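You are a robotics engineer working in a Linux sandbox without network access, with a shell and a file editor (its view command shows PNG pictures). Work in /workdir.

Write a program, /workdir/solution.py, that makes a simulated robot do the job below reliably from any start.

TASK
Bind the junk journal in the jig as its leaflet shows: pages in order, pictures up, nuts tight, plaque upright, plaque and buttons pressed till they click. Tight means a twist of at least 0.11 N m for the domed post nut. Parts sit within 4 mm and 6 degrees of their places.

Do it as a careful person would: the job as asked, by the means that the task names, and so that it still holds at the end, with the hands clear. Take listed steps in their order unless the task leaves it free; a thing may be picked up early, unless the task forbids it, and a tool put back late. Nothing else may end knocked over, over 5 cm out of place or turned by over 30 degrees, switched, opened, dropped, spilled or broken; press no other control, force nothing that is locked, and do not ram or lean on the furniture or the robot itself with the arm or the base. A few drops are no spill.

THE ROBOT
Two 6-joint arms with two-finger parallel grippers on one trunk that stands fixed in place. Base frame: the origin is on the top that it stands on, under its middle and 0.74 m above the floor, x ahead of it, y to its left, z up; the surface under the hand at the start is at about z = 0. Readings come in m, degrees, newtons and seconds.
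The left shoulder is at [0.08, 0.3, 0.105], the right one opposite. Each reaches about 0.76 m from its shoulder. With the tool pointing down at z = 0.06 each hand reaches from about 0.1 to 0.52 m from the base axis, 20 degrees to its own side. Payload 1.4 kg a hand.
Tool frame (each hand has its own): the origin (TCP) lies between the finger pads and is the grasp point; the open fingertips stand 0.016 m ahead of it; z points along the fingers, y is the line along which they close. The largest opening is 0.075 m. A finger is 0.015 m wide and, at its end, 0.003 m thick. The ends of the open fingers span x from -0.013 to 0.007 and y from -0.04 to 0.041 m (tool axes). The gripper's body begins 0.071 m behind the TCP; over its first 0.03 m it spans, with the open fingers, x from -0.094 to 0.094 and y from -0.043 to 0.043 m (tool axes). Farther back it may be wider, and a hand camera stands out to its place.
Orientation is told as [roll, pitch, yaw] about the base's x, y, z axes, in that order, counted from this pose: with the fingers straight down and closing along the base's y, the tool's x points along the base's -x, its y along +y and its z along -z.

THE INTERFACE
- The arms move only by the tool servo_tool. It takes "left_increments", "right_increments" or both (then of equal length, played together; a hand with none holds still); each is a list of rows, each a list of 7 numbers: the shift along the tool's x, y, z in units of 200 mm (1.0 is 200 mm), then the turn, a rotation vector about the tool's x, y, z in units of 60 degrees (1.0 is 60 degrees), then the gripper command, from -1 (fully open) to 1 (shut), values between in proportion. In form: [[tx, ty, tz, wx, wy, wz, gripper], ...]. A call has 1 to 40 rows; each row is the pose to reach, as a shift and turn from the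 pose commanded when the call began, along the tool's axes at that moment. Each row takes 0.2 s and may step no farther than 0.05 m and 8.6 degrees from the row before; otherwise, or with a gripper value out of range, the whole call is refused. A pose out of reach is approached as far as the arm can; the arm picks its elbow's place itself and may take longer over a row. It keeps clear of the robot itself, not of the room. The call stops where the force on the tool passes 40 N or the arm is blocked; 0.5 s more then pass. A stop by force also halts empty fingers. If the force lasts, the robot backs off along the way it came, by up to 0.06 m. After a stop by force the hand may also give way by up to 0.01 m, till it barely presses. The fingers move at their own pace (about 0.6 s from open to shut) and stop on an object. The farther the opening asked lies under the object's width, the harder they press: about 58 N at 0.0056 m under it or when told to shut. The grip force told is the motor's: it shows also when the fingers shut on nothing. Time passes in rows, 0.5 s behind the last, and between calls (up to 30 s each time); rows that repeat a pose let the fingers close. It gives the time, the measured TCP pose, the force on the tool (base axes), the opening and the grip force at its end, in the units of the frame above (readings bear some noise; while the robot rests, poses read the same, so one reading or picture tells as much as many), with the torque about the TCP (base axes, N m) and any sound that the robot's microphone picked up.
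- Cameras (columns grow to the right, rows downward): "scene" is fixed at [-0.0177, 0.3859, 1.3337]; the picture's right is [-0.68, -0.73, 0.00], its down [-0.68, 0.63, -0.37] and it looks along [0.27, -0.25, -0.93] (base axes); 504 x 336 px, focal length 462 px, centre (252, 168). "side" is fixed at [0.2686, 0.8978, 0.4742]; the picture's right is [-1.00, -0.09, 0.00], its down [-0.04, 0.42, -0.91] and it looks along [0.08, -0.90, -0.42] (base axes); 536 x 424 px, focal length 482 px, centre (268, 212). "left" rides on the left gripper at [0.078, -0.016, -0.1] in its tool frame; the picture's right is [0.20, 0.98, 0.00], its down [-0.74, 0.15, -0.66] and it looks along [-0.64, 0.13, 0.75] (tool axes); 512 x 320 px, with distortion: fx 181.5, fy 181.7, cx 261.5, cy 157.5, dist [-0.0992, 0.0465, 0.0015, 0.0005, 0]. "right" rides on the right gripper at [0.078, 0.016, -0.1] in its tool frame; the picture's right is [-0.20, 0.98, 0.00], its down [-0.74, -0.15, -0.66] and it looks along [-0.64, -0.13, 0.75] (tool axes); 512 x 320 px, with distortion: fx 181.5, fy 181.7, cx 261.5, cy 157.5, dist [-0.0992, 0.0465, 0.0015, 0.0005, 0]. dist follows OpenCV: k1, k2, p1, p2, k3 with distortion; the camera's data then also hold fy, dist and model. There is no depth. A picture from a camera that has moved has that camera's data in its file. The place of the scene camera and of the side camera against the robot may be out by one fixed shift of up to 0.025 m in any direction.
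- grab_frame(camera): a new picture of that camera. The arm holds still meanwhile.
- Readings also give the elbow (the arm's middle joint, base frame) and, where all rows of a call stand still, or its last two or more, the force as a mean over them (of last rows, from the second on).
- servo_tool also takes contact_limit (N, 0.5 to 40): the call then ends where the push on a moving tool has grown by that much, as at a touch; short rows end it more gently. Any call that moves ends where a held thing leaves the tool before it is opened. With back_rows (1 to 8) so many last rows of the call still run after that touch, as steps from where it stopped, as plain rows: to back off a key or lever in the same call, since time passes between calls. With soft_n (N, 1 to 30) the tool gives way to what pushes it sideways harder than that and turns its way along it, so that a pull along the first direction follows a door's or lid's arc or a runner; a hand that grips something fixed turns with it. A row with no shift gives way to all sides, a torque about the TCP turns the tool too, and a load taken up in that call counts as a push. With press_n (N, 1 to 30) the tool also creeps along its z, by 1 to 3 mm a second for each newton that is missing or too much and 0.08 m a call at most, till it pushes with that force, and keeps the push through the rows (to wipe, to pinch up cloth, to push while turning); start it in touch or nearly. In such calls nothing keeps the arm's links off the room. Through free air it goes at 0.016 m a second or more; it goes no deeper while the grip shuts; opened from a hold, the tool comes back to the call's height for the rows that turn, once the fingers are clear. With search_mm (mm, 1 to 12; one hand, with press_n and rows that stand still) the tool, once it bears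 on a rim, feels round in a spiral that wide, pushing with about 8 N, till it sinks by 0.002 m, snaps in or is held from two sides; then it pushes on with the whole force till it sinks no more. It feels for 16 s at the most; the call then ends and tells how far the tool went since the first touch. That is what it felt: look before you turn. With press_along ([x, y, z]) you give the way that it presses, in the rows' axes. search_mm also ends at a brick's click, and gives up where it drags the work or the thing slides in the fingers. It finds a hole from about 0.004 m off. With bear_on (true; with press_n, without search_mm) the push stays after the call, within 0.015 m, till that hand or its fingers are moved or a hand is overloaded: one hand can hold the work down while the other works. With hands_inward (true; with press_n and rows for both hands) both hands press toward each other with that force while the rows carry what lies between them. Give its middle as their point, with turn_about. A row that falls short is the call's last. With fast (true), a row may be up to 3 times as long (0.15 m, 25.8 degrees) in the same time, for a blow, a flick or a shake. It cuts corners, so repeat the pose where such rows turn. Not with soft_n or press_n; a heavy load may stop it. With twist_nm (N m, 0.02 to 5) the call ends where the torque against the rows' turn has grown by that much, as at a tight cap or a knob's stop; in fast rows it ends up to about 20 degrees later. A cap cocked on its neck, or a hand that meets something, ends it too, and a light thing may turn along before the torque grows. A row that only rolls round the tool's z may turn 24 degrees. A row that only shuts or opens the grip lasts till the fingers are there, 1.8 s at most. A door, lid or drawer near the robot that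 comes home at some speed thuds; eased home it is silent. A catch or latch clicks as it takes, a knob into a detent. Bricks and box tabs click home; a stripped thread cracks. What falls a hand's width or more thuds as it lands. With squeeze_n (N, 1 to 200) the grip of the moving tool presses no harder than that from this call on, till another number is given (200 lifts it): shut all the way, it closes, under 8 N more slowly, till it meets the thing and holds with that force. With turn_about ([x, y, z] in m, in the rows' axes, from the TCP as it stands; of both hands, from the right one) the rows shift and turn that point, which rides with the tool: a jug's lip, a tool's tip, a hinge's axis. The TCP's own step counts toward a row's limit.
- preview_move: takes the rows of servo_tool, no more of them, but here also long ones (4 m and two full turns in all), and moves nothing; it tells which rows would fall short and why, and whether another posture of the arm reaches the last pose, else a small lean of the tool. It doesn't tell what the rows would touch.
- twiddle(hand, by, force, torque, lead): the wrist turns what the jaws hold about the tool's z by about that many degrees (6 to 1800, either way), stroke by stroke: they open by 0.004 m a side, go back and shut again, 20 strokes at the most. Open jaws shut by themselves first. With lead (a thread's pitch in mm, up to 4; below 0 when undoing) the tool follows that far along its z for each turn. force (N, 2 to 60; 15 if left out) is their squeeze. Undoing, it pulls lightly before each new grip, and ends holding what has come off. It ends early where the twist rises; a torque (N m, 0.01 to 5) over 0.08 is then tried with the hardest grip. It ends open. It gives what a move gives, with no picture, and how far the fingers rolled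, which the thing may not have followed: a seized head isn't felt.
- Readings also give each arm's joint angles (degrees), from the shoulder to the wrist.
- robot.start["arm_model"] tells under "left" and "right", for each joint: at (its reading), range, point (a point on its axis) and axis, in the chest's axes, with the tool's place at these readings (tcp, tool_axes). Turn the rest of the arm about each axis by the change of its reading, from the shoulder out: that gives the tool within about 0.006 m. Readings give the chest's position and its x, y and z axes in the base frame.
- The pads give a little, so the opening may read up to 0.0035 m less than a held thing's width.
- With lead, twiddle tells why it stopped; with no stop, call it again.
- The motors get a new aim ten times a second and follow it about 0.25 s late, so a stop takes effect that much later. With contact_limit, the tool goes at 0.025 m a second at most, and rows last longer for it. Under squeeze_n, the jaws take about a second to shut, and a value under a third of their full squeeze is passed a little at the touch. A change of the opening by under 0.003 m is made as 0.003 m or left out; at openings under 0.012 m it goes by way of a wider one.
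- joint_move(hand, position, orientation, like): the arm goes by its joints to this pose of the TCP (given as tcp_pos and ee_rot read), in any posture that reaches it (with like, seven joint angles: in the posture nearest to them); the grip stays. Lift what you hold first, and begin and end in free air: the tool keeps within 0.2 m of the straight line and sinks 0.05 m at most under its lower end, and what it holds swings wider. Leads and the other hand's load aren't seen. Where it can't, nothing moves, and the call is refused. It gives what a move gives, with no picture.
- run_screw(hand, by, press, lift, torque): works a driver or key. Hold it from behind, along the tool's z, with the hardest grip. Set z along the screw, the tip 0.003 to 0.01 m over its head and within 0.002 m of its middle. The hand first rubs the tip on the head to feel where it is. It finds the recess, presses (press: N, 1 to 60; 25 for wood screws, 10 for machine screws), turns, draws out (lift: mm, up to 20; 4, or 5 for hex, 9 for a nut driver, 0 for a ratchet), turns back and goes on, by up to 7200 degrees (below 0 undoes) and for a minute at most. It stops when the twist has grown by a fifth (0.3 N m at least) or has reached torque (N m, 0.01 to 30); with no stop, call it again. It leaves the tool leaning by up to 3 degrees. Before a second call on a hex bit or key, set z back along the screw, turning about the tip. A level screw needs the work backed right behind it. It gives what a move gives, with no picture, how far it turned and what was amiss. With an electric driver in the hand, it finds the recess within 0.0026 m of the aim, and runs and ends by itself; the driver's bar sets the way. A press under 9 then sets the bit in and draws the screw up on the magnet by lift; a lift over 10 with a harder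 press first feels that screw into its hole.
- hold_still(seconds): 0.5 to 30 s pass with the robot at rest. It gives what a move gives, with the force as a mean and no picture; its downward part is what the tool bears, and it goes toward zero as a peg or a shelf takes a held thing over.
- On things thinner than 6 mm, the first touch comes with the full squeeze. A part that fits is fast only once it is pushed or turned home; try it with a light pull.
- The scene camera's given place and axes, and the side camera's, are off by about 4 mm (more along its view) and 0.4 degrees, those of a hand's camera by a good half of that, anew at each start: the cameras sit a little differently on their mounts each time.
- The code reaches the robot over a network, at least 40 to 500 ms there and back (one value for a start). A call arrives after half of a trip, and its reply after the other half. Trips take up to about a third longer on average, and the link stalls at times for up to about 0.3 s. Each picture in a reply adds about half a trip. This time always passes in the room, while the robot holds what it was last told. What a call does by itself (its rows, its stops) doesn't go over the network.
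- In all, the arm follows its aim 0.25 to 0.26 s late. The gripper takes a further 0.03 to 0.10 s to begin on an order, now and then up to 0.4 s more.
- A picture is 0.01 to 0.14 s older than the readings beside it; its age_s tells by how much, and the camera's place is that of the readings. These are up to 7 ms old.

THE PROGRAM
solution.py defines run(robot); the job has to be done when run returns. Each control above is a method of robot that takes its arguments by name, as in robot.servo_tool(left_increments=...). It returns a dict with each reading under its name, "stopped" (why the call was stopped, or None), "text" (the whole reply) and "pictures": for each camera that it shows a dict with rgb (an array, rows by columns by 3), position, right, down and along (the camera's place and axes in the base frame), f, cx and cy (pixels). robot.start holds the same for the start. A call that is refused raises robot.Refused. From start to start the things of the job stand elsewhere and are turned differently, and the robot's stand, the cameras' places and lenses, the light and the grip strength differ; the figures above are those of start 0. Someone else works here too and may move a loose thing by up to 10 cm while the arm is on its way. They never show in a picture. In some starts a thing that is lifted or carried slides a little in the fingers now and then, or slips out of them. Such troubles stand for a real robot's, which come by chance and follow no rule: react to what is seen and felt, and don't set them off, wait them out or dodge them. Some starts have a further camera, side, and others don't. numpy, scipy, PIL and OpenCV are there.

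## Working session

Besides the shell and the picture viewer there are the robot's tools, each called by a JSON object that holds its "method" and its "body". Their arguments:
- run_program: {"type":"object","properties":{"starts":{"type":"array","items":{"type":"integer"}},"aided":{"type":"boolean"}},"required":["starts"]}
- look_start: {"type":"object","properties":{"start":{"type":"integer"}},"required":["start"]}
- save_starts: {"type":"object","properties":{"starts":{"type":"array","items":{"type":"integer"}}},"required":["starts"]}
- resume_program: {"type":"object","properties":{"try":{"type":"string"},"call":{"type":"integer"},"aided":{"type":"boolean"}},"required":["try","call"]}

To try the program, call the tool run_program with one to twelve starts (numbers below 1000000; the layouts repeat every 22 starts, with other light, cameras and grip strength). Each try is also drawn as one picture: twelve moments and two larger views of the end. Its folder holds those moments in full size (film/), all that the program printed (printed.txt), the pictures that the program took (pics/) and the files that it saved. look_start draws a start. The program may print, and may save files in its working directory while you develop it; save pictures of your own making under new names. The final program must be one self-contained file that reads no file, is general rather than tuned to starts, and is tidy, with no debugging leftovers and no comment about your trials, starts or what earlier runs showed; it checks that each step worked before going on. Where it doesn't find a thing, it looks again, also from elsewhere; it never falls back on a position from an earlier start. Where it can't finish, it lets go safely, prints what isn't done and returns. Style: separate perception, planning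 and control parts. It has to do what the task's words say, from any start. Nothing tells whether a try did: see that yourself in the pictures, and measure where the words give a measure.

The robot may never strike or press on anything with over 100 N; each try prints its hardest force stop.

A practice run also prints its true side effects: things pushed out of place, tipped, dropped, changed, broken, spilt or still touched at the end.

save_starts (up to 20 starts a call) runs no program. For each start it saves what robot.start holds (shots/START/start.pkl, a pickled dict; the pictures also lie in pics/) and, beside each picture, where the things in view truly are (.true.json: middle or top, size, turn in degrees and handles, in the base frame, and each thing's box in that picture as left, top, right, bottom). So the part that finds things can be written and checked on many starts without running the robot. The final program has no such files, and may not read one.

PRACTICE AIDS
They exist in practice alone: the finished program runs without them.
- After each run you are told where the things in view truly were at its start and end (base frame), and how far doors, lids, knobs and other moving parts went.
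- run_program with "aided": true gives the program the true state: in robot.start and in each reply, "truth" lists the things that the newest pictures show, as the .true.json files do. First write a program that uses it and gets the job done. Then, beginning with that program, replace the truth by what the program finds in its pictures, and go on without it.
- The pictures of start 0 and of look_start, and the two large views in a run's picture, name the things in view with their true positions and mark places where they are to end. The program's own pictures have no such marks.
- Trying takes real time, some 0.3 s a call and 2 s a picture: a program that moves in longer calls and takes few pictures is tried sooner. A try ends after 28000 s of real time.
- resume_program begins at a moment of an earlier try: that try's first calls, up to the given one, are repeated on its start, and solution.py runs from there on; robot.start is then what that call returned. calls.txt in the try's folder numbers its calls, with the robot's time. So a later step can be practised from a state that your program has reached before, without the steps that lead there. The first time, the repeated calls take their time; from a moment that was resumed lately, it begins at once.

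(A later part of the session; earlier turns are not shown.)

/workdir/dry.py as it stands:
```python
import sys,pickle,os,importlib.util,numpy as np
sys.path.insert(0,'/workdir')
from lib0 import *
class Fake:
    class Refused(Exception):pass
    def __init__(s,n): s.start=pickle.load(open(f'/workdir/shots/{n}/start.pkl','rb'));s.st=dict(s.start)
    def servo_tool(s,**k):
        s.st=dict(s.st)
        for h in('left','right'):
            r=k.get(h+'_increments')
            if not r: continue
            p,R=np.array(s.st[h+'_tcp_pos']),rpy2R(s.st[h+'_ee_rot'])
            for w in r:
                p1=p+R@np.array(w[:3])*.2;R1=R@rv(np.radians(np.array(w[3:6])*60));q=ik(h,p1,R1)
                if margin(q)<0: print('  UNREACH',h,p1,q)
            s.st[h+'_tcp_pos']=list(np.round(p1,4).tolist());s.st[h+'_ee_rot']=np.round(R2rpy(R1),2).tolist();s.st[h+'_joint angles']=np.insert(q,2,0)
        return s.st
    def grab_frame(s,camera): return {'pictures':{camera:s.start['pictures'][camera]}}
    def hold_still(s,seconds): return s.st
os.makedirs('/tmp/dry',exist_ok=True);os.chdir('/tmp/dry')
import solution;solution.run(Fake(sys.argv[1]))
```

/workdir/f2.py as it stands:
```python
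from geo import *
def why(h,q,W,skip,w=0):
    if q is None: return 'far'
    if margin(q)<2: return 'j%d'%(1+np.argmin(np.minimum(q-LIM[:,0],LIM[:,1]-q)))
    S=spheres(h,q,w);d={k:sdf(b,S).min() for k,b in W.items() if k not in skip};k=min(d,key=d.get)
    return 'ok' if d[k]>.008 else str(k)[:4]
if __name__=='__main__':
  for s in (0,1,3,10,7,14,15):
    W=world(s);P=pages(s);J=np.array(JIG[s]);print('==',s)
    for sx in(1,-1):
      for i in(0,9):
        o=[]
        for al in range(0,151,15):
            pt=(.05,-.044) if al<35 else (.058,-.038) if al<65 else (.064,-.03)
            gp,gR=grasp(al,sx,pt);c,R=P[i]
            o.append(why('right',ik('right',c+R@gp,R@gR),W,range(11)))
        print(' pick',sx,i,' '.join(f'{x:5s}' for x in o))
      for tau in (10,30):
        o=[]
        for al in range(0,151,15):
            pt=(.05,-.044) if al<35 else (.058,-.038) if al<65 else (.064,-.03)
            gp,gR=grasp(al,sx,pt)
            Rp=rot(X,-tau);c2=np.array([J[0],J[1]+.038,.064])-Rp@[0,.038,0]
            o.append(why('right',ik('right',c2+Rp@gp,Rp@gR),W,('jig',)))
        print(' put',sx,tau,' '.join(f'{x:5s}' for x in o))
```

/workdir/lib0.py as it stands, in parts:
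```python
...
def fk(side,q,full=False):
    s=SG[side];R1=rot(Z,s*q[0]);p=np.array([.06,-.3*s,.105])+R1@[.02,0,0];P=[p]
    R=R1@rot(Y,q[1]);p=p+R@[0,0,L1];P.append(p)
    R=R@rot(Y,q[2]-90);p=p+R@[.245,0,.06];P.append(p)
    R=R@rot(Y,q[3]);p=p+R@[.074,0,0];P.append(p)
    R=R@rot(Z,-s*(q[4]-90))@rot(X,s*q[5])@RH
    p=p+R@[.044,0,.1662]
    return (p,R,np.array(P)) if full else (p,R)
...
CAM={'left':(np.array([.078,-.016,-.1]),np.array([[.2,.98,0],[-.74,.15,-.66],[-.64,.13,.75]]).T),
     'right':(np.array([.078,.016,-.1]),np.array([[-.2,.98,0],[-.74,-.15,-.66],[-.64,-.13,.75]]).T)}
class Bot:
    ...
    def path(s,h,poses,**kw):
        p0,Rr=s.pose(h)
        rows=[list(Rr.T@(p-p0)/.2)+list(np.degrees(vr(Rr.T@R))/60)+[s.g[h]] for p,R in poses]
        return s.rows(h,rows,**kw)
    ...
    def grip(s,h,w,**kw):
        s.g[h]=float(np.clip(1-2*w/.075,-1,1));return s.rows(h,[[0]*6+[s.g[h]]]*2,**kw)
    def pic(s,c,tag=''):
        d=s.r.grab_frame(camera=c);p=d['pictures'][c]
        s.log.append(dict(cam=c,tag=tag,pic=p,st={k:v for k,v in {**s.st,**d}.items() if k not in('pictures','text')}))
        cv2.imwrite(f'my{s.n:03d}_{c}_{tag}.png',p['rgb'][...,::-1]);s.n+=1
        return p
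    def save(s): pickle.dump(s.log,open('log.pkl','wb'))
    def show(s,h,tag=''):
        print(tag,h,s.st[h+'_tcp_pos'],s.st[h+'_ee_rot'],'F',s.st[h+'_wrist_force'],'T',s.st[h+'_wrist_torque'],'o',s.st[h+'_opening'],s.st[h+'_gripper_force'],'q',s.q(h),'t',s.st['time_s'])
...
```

```bash
cd /workdir
mkdir -p src; cat > src/a_geometry.py <<'E'
import cv2
import numpy as np
from scipy import ndimage
from scipy.optimize import least_squares
from scipy.spatial.transform import Rotation

# =============================================================================
# Geometry
# =============================================================================

X, Y, Z = np.eye(3)
HANDS = ("left", "right")


class Trouble(Exception):
    """A step did not work."""


def other(hand):
    return "right" if hand == "left" else "left"


def norm(v):
    return float(np.linalg.norm(v))


def unit(v):
    v = np.asarray(v, float)
    return v / np.linalg.norm(v, axis=-1, keepdims=True)


def rotation(vector):
    return cv2.Rodrigues(np.asarray(vector, float))[0]


def rotation_vector(R):
    return Rotation.from_matrix(R).as_rotvec()


def turn(axis, degrees):
    return rotation(unit(axis) * np.radians(degrees))


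def turns(axis, degrees):
    """Stack of rotations about the coordinate axis 0, 1 or 2."""
    a = np.radians(degrees)
    i, j = (axis + 1) % 3, (axis + 2) % 3
    R = np.zeros(np.shape(a) + (3, 3))
    R[..., axis, axis] = 1
    R[..., i, i] = R[..., j, j] = np.cos(a)
    R[..., j, i] = np.sin(a)
    R[..., i, j] = -R[..., j, i]
    return R


def pose(position=(0, 0, 0), R=None):
    """Homogeneous transform, or a stack of them."""
    position = np.asarray(position, float)
    R = np.eye(3) if R is None else R
    T = np.zeros(np.broadcast_shapes(position.shape[:-1], R.shape[:-2]) + (4, 4))
    T[..., :3, :3], T[..., :3, 3], T[..., 3, 3] = R, position, 1
    return T


def inverse(T):
    Rt = np.swapaxes(T[..., :3, :3], -1, -2)
    return pose(-(Rt @ T[..., :3, 3:])[..., 0], Rt)


def apply(T, points):
    return np.asarray(points, float) @ T[:3, :3].T + T[:3, 3]


def shifted(T, vector):
    """T moved along the base axes."""
    return pose(vector) @ T


def nudge(step):
    """Small motion from a shift (m) and a rotation vector (rad)."""
    return pose(step[:3], rotation(step[3:]))


def difference(A, B):
    """Shift and rotation vector that lead from A to B, in A's axes."""
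    D = inverse(A) @ B
    return np.r_[D[:3, 3], rotation_vector(D[:3, :3])]


def apart(A, B):
    """Distance (m) and angle (degrees) between two poses."""
    d = difference(A, B)
    return norm(d[:3]), float(np.degrees(norm(d[3:])))


def yaw_of(T):
    return float(np.degrees(np.arctan2(T[1, 0], T[0, 0])))


def flat_pose(position, yaw):
    return pose(position, turn(Z, yaw))


def wrap(degrees, period=360.0):
    return (degrees + period / 2) % period - period / 2


# =============================================================================
# The arms
# =============================================================================

TOOL_DOWN = np.diag([-1.0, 1.0, -1.0])
JOINT_RANGE = np.array([[-148, 173], [-88, 118], [2, 175], [-88, 88], [2, 178], [-118, 118]], float)
MIRROR = {"left": -1, "right": 1}
UPPER_ARM = 0.264
FOREARM = np.array([0.245, 0.0, 0.06])
WRIST_LINK = 0.074
WRIST_TO_TCP = np.array([0.044, 0.0, 0.1662])
FLANGE = np.array([[0, 0, 1.0], [0, 1, 0], [-1, 0, 0]])
FINGER_REACH = 0.016
MAX_OPENING = 0.075


def arm_base(hand):
    return np.array([0.06, -0.3 * MIRROR[hand], 0.105])


def link_poses(hand, q):
    """Poses of upper arm, forearm, wrist link and tool for joint angles (..., 6)."""
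    q, s = np.asarray(q, float), MIRROR[hand]
    swing = turns(2, s * q[..., 0])
    upper = pose(arm_base(hand) + 0.02 * swing[..., 0], swing @ turns(1, q[..., 1]))
    fore = upper @ pose([0, 0, UPPER_ARM], turns(1, q[..., 2] - 90))
    wrist = fore @ pose(FOREARM, turns(1, q[..., 3]))
    roll = turns(2, -s * (q[..., 4] - 90)) @ turns(0, s * q[..., 5]) @ FLANGE
    return upper, fore, wrist, wrist @ pose([WRIST_LINK, 0, 0], roll) @ pose(WRIST_TO_TCP)


def forward(hand, q):
    return link_poses(hand, q)[3]


def joints_for(hand, T):
    """Joint angles (..., 6) that give the tool pose T; NaN where it is too far."""
    s, R = MIRROR[hand], T[..., :3, :3]
    w = T[..., :3, 3] - R @ WRIST_TO_TCP - arm_base(hand)
    swing = np.degrees(np.arctan2(w[..., 1], w[..., 0]))
    M = turns(2, -swing) @ R @ FLANGE.T
    pitch = np.arctan2(-M[..., 2, 0], M[..., 0, 0])
    yaw = np.degrees(np.arcsin(np.clip(M[..., 1, 0], -1, 1)))
    roll = np.degrees(np.arctan2(-M[..., 1, 2], M[..., 1, 1]))
    r = np.hypot(w[..., 0], w[..., 1]) - 0.02 - WRIST_LINK * np.cos(pitch)
    h = w[..., 2] + WRIST_LINK * np.sin(pitch)
    fore = norm(FOREARM)
    cosine = (r * r + h * h - UPPER_ARM ** 2 - fore ** 2) / (2 * UPPER_ARM * fore)
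    bend = np.arccos(np.where(np.abs(cosine) < 1, cosine, np.nan))
    lean = np.degrees(np.arctan2(r, h) - np.arctan2(fore * np.sin(bend), UPPER_ARM + fore * np.cos(bend)))
    elbow = np.degrees(bend + np.arctan2(FOREARM[2], FOREARM[0]))
    flex = wrap(np.degrees(pitch) - lean - elbow + 90)
    return np.stack([s * swing, lean, elbow, flex, 90 - s * yaw, s * roll], -1)


def joint_room(q):
    """Degrees left to the nearest joint stop or to the stretched elbow."""
    low = np.maximum(JOINT_RANGE[:, 0], [-180, -180, 20, -180, -180, -180])
    return np.nan_to_num(np.minimum(q - low, JOINT_RANGE[:, 1] - q).min(-1), nan=-99.0)
E
cat > src/d_planning.py <<'E'
# =============================================================================
# Planning: collision model and paths
# =============================================================================

FINGER_BALLS = np.array([
    [0.000, 0.000, 0.011, 0.005], [-0.007, 0.000, 0.010, 0.005], [0.001, 0.000, -0.003, 0.006],
    [-0.014, 0.000, -0.004, 0.006], [0.000, 0.001, -0.017, 0.007], [-0.023, 0.001, -0.015, 0.007],
    [-0.002, 0.004, -0.032, 0.009], [-0.020, 0.004, -0.032, 0.009], [-0.038, 0.003, -0.029, 0.009],
    [-0.058, 0.006, -0.043, 0.011], [-0.006, 0.011, -0.051, 0.014], [-0.032, 0.011, -0.051, 0.014],
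    [-0.083, 0.008, -0.051, 0.013]])
BODY_BALLS = np.array(
    [[x, y, -0.083, 0.019] for x in (-0.075, -0.04, -0.005) for y in (-0.024, 0.024)]
    + [[-0.044, 0, -0.11, 0.032], [-0.044, 0, -0.14, 0.031], [-0.044, 0, -0.17, 0.033], [-0.083, 0, -0.105, 0.018],
       [0.0, 0, -0.122, 0.011], [0.027, 0, -0.12, 0.011], [0.054, 0, -0.117, 0.012]])
WRIST_BALLS = np.array([[0, 0, 0, 0.04], [0.037, 0, 0.02, 0.035], [WRIST_LINK, 0, 0.068, 0.042]])
FOREARM_BALLS = np.array([[x, 0, 0.06, 0.034] for x in np.linspace(0, 0.21, 6)] + [[0, 0, 0.02, 0.05]])
UPPER_ARM_BALLS = np.array([[0, 0, z, 0.038] for z in np.linspace(0, 0.22, 6)])
NO_BALLS = np.zeros((0, 4))


def hand_balls(hand, opening):
    """Balls (x, y, z, radius) that cover a hand, in its tool frame; the fingers come first."""
    finger = FINGER_BALLS + [0, opening / 2, 0, 0]
    camera = [[0.086, 0.016 * MIRROR[hand], -0.11, 0.019]]
    return np.vstack([finger, finger * [1, -1, 1, 1], BODY_BALLS, camera])


def placed(T, balls):
    """Balls carried by the pose or poses T."""
    centres = balls[:, :3] @ np.swapaxes(T[..., :3, :3], -1, -2) + T[..., None, :3, 3]
    return np.concatenate([centres, np.broadcast_to(balls[:, 3:], centres.shape[:-1] + (1,))], -1)


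def ball_gap(a, b):
    """Least gap between two sets of balls, per leading index."""
    square = (a[..., :3] ** 2).sum(-1)[..., :, None] + (b[..., :3] ** 2).sum(-1)[..., None, :] \
        - 2 * a[..., :3] @ np.swapaxes(b[..., :3], -1, -2)
    return (np.sqrt(np.maximum(square, 0)) - a[..., :, None, 3] - b[..., None, :, 3]).min((-1, -2))


class Box:
    """An obstacle: pose of its middle and its half sizes."""

    def __init__(self, T, half):
        self.T, self.half = T, np.asarray(half, float)

    def gap(self, balls):
        d = np.abs((balls[..., :3] - self.T[:3, 3]) @ self.T[:3, :3]) - self.half
        outside = np.sqrt((np.maximum(d, 0) ** 2).sum(-1))
        return (outside + np.minimum(d.max(-1), 0) - balls[..., 3]).min(-1)


def arm_balls(hand, q, carried):
    """Balls of the hand (with its load) and wrist, the forearm, and the upper arm with the foot."""
    upper, fore, wrist, tool = link_poses(hand, q)
    foot = np.array([[*arm_base(hand)[:2], z, 0.04] for z in (0.02, 0.06)])
    inner = placed(upper, UPPER_ARM_BALLS)
    inner = np.concatenate([inner, np.broadcast_to(foot, inner.shape[:-2] + foot.shape)], -2)
    return np.concatenate([placed(tool, carried), placed(wrist, WRIST_BALLS)], -2), placed(fore, FOREARM_BALLS), inner


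class Space:
    """The room in which one arm moves: boxes, the other arm, and the arm itself."""

    def __init__(self, hand, carried, boxes, other_balls=None):
        self.hand, self.carried, self.boxes, self.other_balls = hand, carried, boxes, other_balls

    def gaps(self, q):
        """Clearance (m) to each obstacle for postures q (n, 6), as an array (n, obstacles)."""
        outer, fore, inner = arm_balls(self.hand, np.nan_to_num(q), self.carried)
        moving = np.concatenate([outer, fore, inner[..., 2:len(UPPER_ARM_BALLS), :]], -2)
        gaps = [box.gap(moving) for box in self.boxes]
        gaps.append(ball_gap(outer, inner))
        gaps.append(ball_gap(outer[..., :len(self.carried), :], fore[..., :-3, :]))
        if self.other_balls is not None:
            gaps.append(ball_gap(moving, self.other_balls))
        return np.stack(gaps, -1)

    def clearance(self, q):
        return np.where(joint_room(q) > 0, self.gaps(q).min(-1), -1.0)

    def route(self, start, goal, margin=0.025):
        """Postures that lead from start to goal; the margin shrinks only as far as the two ends demand."""
        ends = np.array([start, goal])
        end_gaps, end_tools = self.gaps(ends) - 0.002, forward(self.hand, ends)

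        def free(q):
            tools = forward(self.hand, q)
            need = np.full((len(q), end_gaps.shape[1]), margin)
            for gap, tool in zip(end_gaps, end_tools):
                away = np.linalg.norm(tools[:, :3, 3] - tool[:3, 3], axis=1)
                need = np.minimum(need, gap + 0.2 * np.maximum(away - 0.02, 0)[:, None])
            return (self.gaps(q) >= need).all(1)

        def leg(a, b):
            steps = int(np.abs((b - a) * [1, 1, 1, 0.7, 0.6, 0.4]).max() / 1.5) + 2
            return a + (b - a) * np.linspace(0, 1, steps)[1:, None]

        def open_between(a, b):
            q = leg(a, b)
            return free(q[len(q) // 2::6]).all() and free(q).all()

        way = [start, goal] if open_between(start, goal) else self.grow_trees(start, goal, leg, free)
        short, i = [way[0]], 0
        while i < len(way) - 1:
            i = next(j for j in range(len(way) - 1, i, -1) if j == i + 1 or open_between(way[i], way[j]))
            short.append(way[i])
        return short

    def grow_trees(self, start, goal, leg, free):
        """Two random trees, grown from both ends till they meet."""
        rng = np.random.default_rng(0)
        trees = [([start], [-1]), ([goal], [-1])]
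        low, high = JOINT_RANGE[:, 0] + [60, 30, 25, 5, 8, 4], JOINT_RANGE[:, 1] - [80, 40, 15, 3, 8, 4]

        def extend(tree, target):
            nodes, parents = tree
            near = int(np.argmin(np.linalg.norm((np.array(nodes) - target) * [1, 1, 1, 0.6, 0.5, 0.3], axis=1)))
            q = leg(nodes[near], target)
            good = free(q)
            count = len(q) if good.all() else int(np.argmin(good)) - 1
            if count > 0:
                nodes.append(q[count - 1])
                parents.append(near)
            return count > 0, count == len(q)

        def branch(tree):
            nodes, parents = tree
            way, i = [], len(nodes) - 1
            while i >= 0:
                way.append(nodes[i])
                i = parents[i]
            return way

        for n in range(1200):
            a, b = trees[n % 2], trees[1 - n % 2]
            centre = a[0][rng.integers(len(a[0]))] if n % 3 else start + (goal - start) * rng.random()
            spread = min(8 + n / 2, 40) * np.array([0.7, 1, 1, 1, 1, 0.8])
            if extend(a, np.clip(centre + rng.normal(size=6) * spread, low, high))[0] and extend(b, a[0][-1])[1]:
                return branch(trees[0])[::-1] + branch(trees[1])[1:]
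        raise Trouble(f"no free way for the {self.hand} arm")
E
cat > t1.py <<'E'
exec(open('src/a_geometry.py').read());exec(open('src/d_planning.py').read())
import lib0,time
rng=np.random.default_rng(1)
for h in HANDS:
    Q=rng.uniform(JOINT_RANGE[:,0]*.5+10,JOINT_RANGE[:,1]*.9,(1000,6));Q[:,2]=np.maximum(Q[:,2],20)
    T=forward(h,Q);p,R=lib0.fk(h,Q[0]);print(np.abs(T[0]-pose(p,R)).max(),(np.abs(joints_for(h,T)-Q).max(1)<1e-6).mean())
S=Space('left',hand_balls('left',0),[Box(pose([0,0,-.5]),[5,5,.5])]*8,np.vstack(arm_balls('right',Q[0],hand_balls('right',0))))
t=time.time();S.gaps(Q);print(time.time()-t);t=time.time();S.gaps(Q[:20]);print(time.time()-t)
print(S.gaps(np.array([[0,25,75,80,90,0.]])))
E
python3 t1.py
```

```text
2.220446049250313e-16 0.96
4.440892098500626e-16 0.961
0.16239070892333984
0.0023131370544433594
[[0.1046 0.1046 0.1046 0.1046 0.1046 0.1046 0.1046 0.1046 0.1023 0.0813 0.3878]]
```

```bash
cd /workdir; cat > dev.py <<'E'
"""development helpers (not part of the final program)"""
import os,re,pickle,json,time,glob
import numpy as np
np.set_printoptions(precision=4,suppress=True,linewidth=170)
def load(ns,*parts):
    for f in sorted(glob.glob('/workdir/src/*.py')):
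        if not parts or os.path.basename(f)[0] in parts: exec(compile(open(f).read(),f,'exec'),ns)
def start_no(): return int(re.search(r'start(\d+)',os.getcwd()).group(1))
JIG={0:(.315,.135),1:(.245,.05),2:(.355,.15),3:(.335,.15),4:(.285,.095),5:(.33,.165),6:(.335,-.275),7:(.30,-.275),8:(.31,.16),9:(.345,.145),10:(.275,.10),11:(.29,.17),12:(.27,.085),13:(.325,.03),14:(.325,-.17),15:(.28,-.255),16:(.34,.05),17:(.315,.145),18:(.29,.135),19:(.33,.04),20:(.275,.085),21:(.29,.15)}
def truth(s): return json.load(open(f'/workdir/shots/{28 if s%22==6 else s%22}/pics/000_scene.true.json'))['things']
E
cat > solution.py <<'E'
import sys,os;sys.path.insert(0,'/workdir')
import dev,pickle,time
dev.load(globals(),'a','d')
import lib0
def world(s):
    J=np.array(dev.JIG[s%22]);T=[t for t in dev.truth(s) if 'page' in t['name'] or 'cover' in t['name']];T.sort(key=lambda t:t['centre'][2])
    c=(np.array(T[0]['centre'])+T[-1]['centre'])/2;Ry=turn(Z,T[-1]['yaw']+90)
    return [Box(pose([0,0,-.48]),[5,5,.5]),Box(pose([0,J[1]-.56-.5,0]),[5,.5,5]),Box(pose([*J,.035]),[.082,.061,.036]),
      Box(pose(c-[0,0,.03],Ry@turn(Y,-8.9)),[.16,.06,.1]),Box(pose(np.array([J[0]+.19,J[1]+.06,0])+turn(Y,-55)@[.17,0,-.05],turn(Y,-55)),[.17,.22,.05]),
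      Box(pose([0,0,.4]),[.05,.05,.4]),Box(pose([.33,J[1]+.68,.06]),[.15,.1,.06])]
class Bot(lib0.Bot):
    def T(s,h): return pose(*s.pose(h))
    def sync(s,h):
        s.st=s.r.joint_move(hand=h,position=s.st[h+'_tcp_pos'],orientation=s.st[h+'_ee_rot']);
    def follow(s,h,Ts):
        for i in range(0,len(Ts),40):
            rows=[]
            for T in Ts[i:i+40]:
                d=difference(s.cmd[h],T);rows.append([*(d[:3]/.2),*(np.degrees(d[3:])/60),s.g[h]])
            s.rows(h,rows);s.cmd[h]=T
            if 'reach' in s.st['text']: print([l for l in s.st['text'].split('\n') if 'reach' in l])
    def space(s,h): return Space(h,hand_balls(h,0),s.W,np.vstack(arm_balls(other(h),s.q(other(h)),hand_balls(h,0))))
    def go(s,h,q):
        way=s.space(h).route(joints_for(h,s.cmd[h]),q,.035);Ts=[]
        for a,b in zip(way,way[1:]):
            n=1
            while True:
                P=forward(h,a+(b-a)*np.linspace(0,1,n+1)[:,None])
                if np.abs(b-a).max()/n<10 and all(apart(u,v)[0]<.04 and apart(u,v)[1]<7.5 for u,v in zip(P,P[1:])):break
                n+=1
            Ts+=list(P[1:])
        s.follow(h,Ts)
def run(robot):
    s=dev.start_no();b=Bot(robot);b.W=world(s);t0=time.time();J=np.array([*dev.JIG[s%22],.045]);rng=np.random.default_rng(s)
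    b.cmd={h:b.T(h) for h in HANDS};home={h:b.q(h) for h in HANDS}
    for h in HANDS:
        b.sync(h);b.show(h,'sync');b.grip(h,0)
    for h in HANDS:
        t,Rt=lib0.CAM[h];C=pose(t,Rotation.from_matrix(Rt).as_matrix());n=0
        while n<22:
            el=rng.uniform(25,90);az=rng.uniform(0,360);d=rng.uniform(.15,.27)
            v=turn(Z,az)@turn(Y,-el)@X;c=J+d*v
            u,w=np.radians([rng.uniform(-25,25),rng.uniform(18,26)])
            dc=unit([np.tan(u),-np.tan(w),1]);R=turn(v,rng.uniform(0,360))@Rotation.align_vectors([-v],[dc])[0].as_matrix()
            q=joints_for(h,pose(c,R)@inverse(C))
            if joint_room(q)<6 or b.space(h).clearance(q[None])[0]<.035: continue
            try: b.go(h,q)
            except Trouble: continue
            n+=1;b.pic(h,'cal');b.log[-1]['cmd']=q;
        b.go(h,home[h])
    b.save();print(time.time()-t0)
E
sed -i 's/    def hold_still/    def joint_move(s,**k): return s.st\n    def hold_still/; s#/tmp/dry#/tmp/dry_start"+sys.argv[1]+"#g' dry.py; sed -i "s#^os.makedirs.*#D='/tmp/dry_start'+sys.argv[1];os.makedirs(D,exist_ok=True);os.chdir(D)#" dry.py; for s in 0 7; do python3 dry.py $s | cut -c1-200; done
```

```text
sync left [0.3961, 0.2958, 0.121] [-0.4, 0.6, 0.1] F [-0.1, 0.0, -0.5] T [-0.02, 0.0, -0.01] o 0.0749 0.0 q [ 0.5 24.8 75.2 80.5 89.5  0.6] t 0.0
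sync right [0.3973, -0.2958, 0.1246] [0.3, 0.9, -0.1] F [0.6, 0.5, -0.8] T [-0.01, 0.01, 0.01] o 0.0749 0.1 q [ 0.5 25.5 73.5 81.8 89.7  0.6] t 0.0
1.3106441497802734
sync left [0.3965, 0.2952, 0.1209] [-0.5, 0.4, 0.0] F [-0.6, -0.1, -0.4] T [0.02, -0.01, 0.03] o 0.0749 0.0 q [ 0.5 24.8 75.4 80.3 89.5  0.5] t 0.0
sync right [0.1915, -0.6257, 0.1309] [-1.4, -1.0, -0.1] F [-0.2, -0.2, 0.3] T [0.0, 0.03, 0.0] o 0.0749 0.0 q [-61.8  20.3  79.2  78.9  89.8 -61.7] t 0.0
1.5117332935333252
```

{"method": "run_program", "body": {"starts": [0,1,7,14]}}

```text
start 0: the program ran to its end; ended at 182 s after 94 calls; force stops 0; side effects: none; picture: runs/006_start0/film.png
truly, at the start (base frame, m): blue card page middle [0.396, -0.116, 0.098], turned -90.0 degrees; ledger page middle [0.243, -0.117, 0.074], turned -90.0 degrees; red card page middle [0.472, -0.116, 0.11], turned -90.0 degrees; green card page middle [0.345, -0.116, 0.09], turned -90.0 degrees; ledger page middle [0.268, -0.117, 0.078], turned -90.0 degrees; pink card page middle [0.447, -0.116, 0.106], turned -90.0 degrees; ledger page middle [0.294, -0.117, 0.082], turned -90.0 degrees; yellow card page middle [0.37, -0.116, 0.094], turned -90.0 degrees; purple card page middle [0.421, -0.116, 0.102], turned -90.0 degrees; ledger page middle [0.319, -0.117, 0.086], turned -90.0 degrees; front cover middle [0.496, -0.115, 0.117], turned -90.0 degrees; spine strip middle [0.41, 0.375, 0.018], turned -90.0 degrees; brass washer middle [0.45, 0.295, 0.018], turned 90.0 degrees; brass washer middle [0.405, 0.295, 0.018], turned 90.0 degrees; domed post nut middle [0.438, 0.44, 0.009], turned 126.0 degrees; snap button middle [0.284, 0.063, 0.004], turned -160.0 degrees
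truly, at the end (base frame, m): blue card page middle [0.396, -0.116, 0.098], turned -90.0 degrees; ledger page middle [0.243, -0.117, 0.074], turned -90.0 degrees; red card page middle [0.472, -0.116, 0.11], turned -90.0 degrees; green card page middle [0.345, -0.116, 0.09], turned -90.0 degrees; ledger page middle [0.268, -0.117, 0.078], turned -90.0 degrees; pink card page middle [0.447, -0.116, 0.106], turned -90.0 degrees; ledger page middle [0.294, -0.117, 0.082], turned -90.0 degrees; yellow card page middle [0.37, -0.116, 0.094], turned -90.0 degrees; purple card page middle [0.421, -0.116, 0.102], turned -90.0 degrees; ledger page middle [0.319, -0.117, 0.086], turned -90.0 degrees; front cover middle [0.496, -0.115, 0.117], turned -90.0 degrees; spine strip middle [0.41, 0.375, 0.018], turned -90.0 degrees; brass washer middle [0.45, 0.295, 0.018], turned 90.0 degrees; brass washer middle [0.405, 0.295, 0.018], turned 90.0 degrees; domed post nut middle [0.438, 0.44, 0.009], turned 126.0 degrees; snap button middle [0.284, 0.063, 0.004], turned -160.0 degrees
sync left [0.3961, 0.2955, 0.121] [-0.5, 0.6, 0.1] F [0.0, 0.9, 0.6] T [-0.04, 0.0, -0.02] o 0.0749 0.1 q [ 0.5 24.8 75.2 80.5 89.5  0.6] t 0.9
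sync right [0.3973, -0.2956, 0.1246] [0.3, 0.9, -0.1] F [-1.0, -0.7, -0.5] T [0.01, 0.02, -0.02] o 0.0749 0.1 q [ 0.5 25.5 73.5 81.8 89.6  0.6] t 3.4
121.72604966163635

start 1: the program ran to its end; ended at 200 s after 94 calls; force stops 0; side effects: none; picture: runs/006_start1/film.png
truly, at the start (base frame, m): blue card page middle [0.373, -0.212, 0.098], turned -83.0 degrees; ledger page middle [0.222, -0.234, 0.074], turned -83.0 degrees; red card page middle [0.449, -0.203, 0.11], turned -83.0 degrees; green card page middle [0.323, -0.219, 0.09], turned -83.0 degrees; ledger page middle [0.247, -0.229, 0.078], turned -83.0 degrees; pink card page middle [0.424, -0.206, 0.106], turned -83.0 degrees; ledger page middle [0.267, -0.226, 0.082], turned -83.0 degrees; yellow card page middle [0.348, -0.215, 0.094], turned -83.0 degrees; purple card page middle [0.399, -0.209, 0.102], turned -83.0 degrees; ledger page middle [0.298, -0.224, 0.086], turned -83.0 degrees; front cover middle [0.466, -0.198, 0.117], turned -82.0 degrees; spine strip middle [0.31, 0.275, 0.018], turned -90.0 degrees; brass washer middle [0.35, 0.195, 0.018], turned 90.0 degrees; brass washer middle [0.305, 0.195, 0.018], turned 90.0 degrees; domed post nut middle [0.389, 0.128, 0.009], turned 15.0 degrees; snap button middle [0.091, 0.093, 0.004], turned -178.0 degrees
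truly, at the end (base frame, m): blue card page middle [0.373, -0.212, 0.098], turned -83.0 degrees; ledger page middle [0.222, -0.234, 0.074], turned -83.0 degrees; red card page middle [0.449, -0.203, 0.11], turned -83.0 degrees; green card page middle [0.323, -0.219, 0.09], turned -83.0 degrees; ledger page middle [0.247, -0.229, 0.078], turned -83.0 degrees; pink card page middle [0.424, -0.206, 0.106], turned -83.0 degrees; ledger page middle [0.267, -0.226, 0.082], turned -83.0 degrees; yellow card page middle [0.348, -0.215, 0.094], turned -83.0 degrees; purple card page middle [0.399, -0.209, 0.102], turned -83.0 degrees; ledger page middle [0.298, -0.224, 0.086], turned -83.0 degrees; front cover middle [0.466, -0.198, 0.117], turned -82.0 degrees; spine strip middle [0.31, 0.275, 0.018], turned -90.0 degrees; brass washer middle [0.35, 0.195, 0.018], turned 90.0 degrees; brass washer middle [0.305, 0.195, 0.018], turned 90.0 degrees; domed post nut middle [0.389, 0.128, 0.009], turned 15.0 degrees; snap button middle [0.091, 0.093, 0.004], turned -178.0 degrees
sync left [0.397, 0.2949, 0.1294] [-0.6, 0.4, 0.1] F [0.3, 0.3, -0.1] T [-0.01, -0.01, -0.04] o 0.075 0.0 q [ 0.5 25.  73.1 82.3 89.4  0.6] t 0.9
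sync right [0.2925, -0.3737, 0.1331] [0.5, 0.2, -0.2] F [-0.2, 0.1, -0.5] T [-0.01, -0.01, -0.02] o 0.075 0.0 q [-15.2   3.4  99.4  77.7  89.5 -15. ] t 3.8
132.87215948104858

start 7: the program ran to its end; ended at 194 s after 94 calls; force stops 0; side effects: none; picture: runs/006_start7/film.png
truly, at the start (base frame, m): blue card page middle [0.343, -0.487, 0.098], turned -80.0 degrees; ledger page middle [0.192, -0.514, 0.074], turned -80.0 degrees; red card page middle [0.419, -0.474, 0.11], turned -80.0 degrees; green card page middle [0.293, -0.496, 0.09], turned -80.0 degrees; ledger page middle [0.218, -0.509, 0.078], turned -80.0 degrees; pink card page middle [0.393, -0.478, 0.106], turned -80.0 degrees; ledger page middle [0.243, -0.505, 0.082], turned -80.0 degrees; yellow card page middle [0.318, -0.492, 0.094], turned -80.0 degrees; purple card page middle [0.368, -0.483, 0.102], turned -80.0 degrees; ledger page middle [0.268, -0.5, 0.086], turned -80.0 degrees; front cover middle [0.443, -0.47, 0.117], turned -80.0 degrees; spine strip middle [0.397, -0.051, 0.018], turned -96.0 degrees; brass washer middle [0.429, -0.135, 0.018], turned 84.0 degrees; brass washer middle [0.384, -0.13, 0.018], turned 84.0 degrees; domed post nut middle [0.464, -0.345, 0.009], turned -11.0 degrees; snap button middle [0.177, -0.286, 0.004], turned -16.0 degrees
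truly, at the end (base frame, m): blue card page middle [0.343, -0.487, 0.098], turned -80.0 degrees; ledger page middle [0.192, -0.514, 0.074], turned -80.0 degrees; red card page middle [0.419, -0.474, 0.11], turned -80.0 degrees; green card page middle [0.293, -0.496, 0.09], turned -80.0 degrees; ledger page middle [0.218, -0.509, 0.078], turned -80.0 degrees; pink card page middle [0.393, -0.478, 0.106], turned -80.0 degrees; ledger page middle [0.243, -0.505, 0.082], turned -80.0 degrees; yellow card page middle [0.318, -0.492, 0.094], turned -80.0 degrees; purple card page middle [0.368, -0.483, 0.102], turned -80.0 degrees; ledger page middle [0.268, -0.5, 0.086], turned -80.0 degrees; front cover middle [0.443, -0.47, 0.117], turned -80.0 degrees; spine strip middle [0.397, -0.051, 0.018], turned -96.0 degrees; brass washer middle [0.429, -0.135, 0.018], turned 84.0 degrees; brass washer middle [0.384, -0.13, 0.018], turned 84.0 degrees; domed post nut middle [0.464, -0.345, 0.009], turned -11.0 degrees; snap button middle [0.177, -0.286, 0.004], turned -16.0 degrees
sync left [0.3965, 0.295, 0.1208] [-0.5, 0.4, 0.0] F [0.5, -0.5, 0.5] T [0.0, 0.01, -0.04] o 0.0749 0.0 q [ 0.5 24.8 75.4 80.3 89.5  0.5] t 0.8
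sync right [0.192, -0.6255, 0.1309] [-1.4, -1.0, -0.1] F [0.3, 0.3, 0.6] T [0.04, 0.02, -0.01] o 0.0749 0.0 q [-61.7  20.3  79.2  78.9  89.7 -61.7] t 3.0
127.20795631408691

start 14: the program ran to its end; ended at 197 s after 94 calls; force stops 0; side effects: none; picture: runs/006_start14/film.png
truly, at the start (base frame, m): blue card page middle [0.367, -0.414, 0.098], turned -73.0 degrees; ledger page middle [0.221, -0.459, 0.074], turned -73.0 degrees; red card page middle [0.44, -0.392, 0.11], turned -73.0 degrees; green card page middle [0.319, -0.429, 0.09], turned -73.0 degrees; ledger page middle [0.245, -0.452, 0.078], turned -73.0 degrees; pink card page middle [0.416, -0.399, 0.106], turned -73.0 degrees; ledger page middle [0.27, -0.444, 0.082], turned -73.0 degrees; yellow card page middle [0.343, -0.422, 0.094], turned -73.0 degrees; purple card page middle [0.392, -0.407, 0.102], turned -73.0 degrees; ledger page middle [0.294, -0.437, 0.086], turned -73.0 degrees; front cover middle [0.464, -0.385, 0.117], turned -73.0 degrees; spine strip middle [0.258, 0.094, 0.018], turned -56.0 degrees; brass washer middle [0.336, 0.05, 0.018], turned 124.0 degrees; brass washer middle [0.298, 0.025, 0.018], turned 124.0 degrees; domed post nut middle [0.129, -0.21, 0.009], turned 37.0 degrees; snap button middle [0.456, -0.126, 0.004], turned 120.0 degrees
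truly, at the end (base frame, m): blue card page middle [0.367, -0.414, 0.098], turned -73.0 degrees; ledger page middle [0.221, -0.459, 0.074], turned -73.0 degrees; red card page middle [0.44, -0.392, 0.11], turned -73.0 degrees; green card page middle [0.319, -0.429, 0.09], turned -73.0 degrees; ledger page middle [0.245, -0.452, 0.078], turned -73.0 degrees; pink card page middle [0.416, -0.399, 0.106], turned -73.0 degrees; ledger page middle [0.27, -0.444, 0.082], turned -73.0 degrees; yellow card page middle [0.343, -0.422, 0.094], turned -73.0 degrees; purple card page middle [0.392, -0.407, 0.102], turned -73.0 degrees; ledger page middle [0.294, -0.437, 0.086], turned -73.0 degrees; front cover middle [0.464, -0.385, 0.117], turned -73.0 degrees; spine strip middle [0.258, 0.094, 0.018], turned -56.0 degrees; brass washer middle [0.336, 0.05, 0.018], turned 124.0 degrees; brass washer middle [0.298, 0.025, 0.018], turned 124.0 degrees; domed post nut middle [0.129, -0.21, 0.009], turned 37.0 degrees; snap button middle [0.456, -0.126, 0.004], turned 120.0 degrees
sync left [0.3927, 0.2954, 0.1228] [-0.3, 1.2, 0.0] F [-0.8, 0.2, 0.0] T [0.0, 0.0, -0.01] o 0.075 0.1 q [ 0.5 24.7 75.1 81.4 89.7  0.6] t 0.8
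sync right [0.1889, -0.623, 0.13] [-1.6, -0.2, -0.2] F [0.4, 1.1, 0.0] T [0.0, 0.02, 0.0] o 0.075 0.0 q [-61.6  19.6  80.4  78.5  90.6 -61.4] t 3.0
132.3262963294983
```

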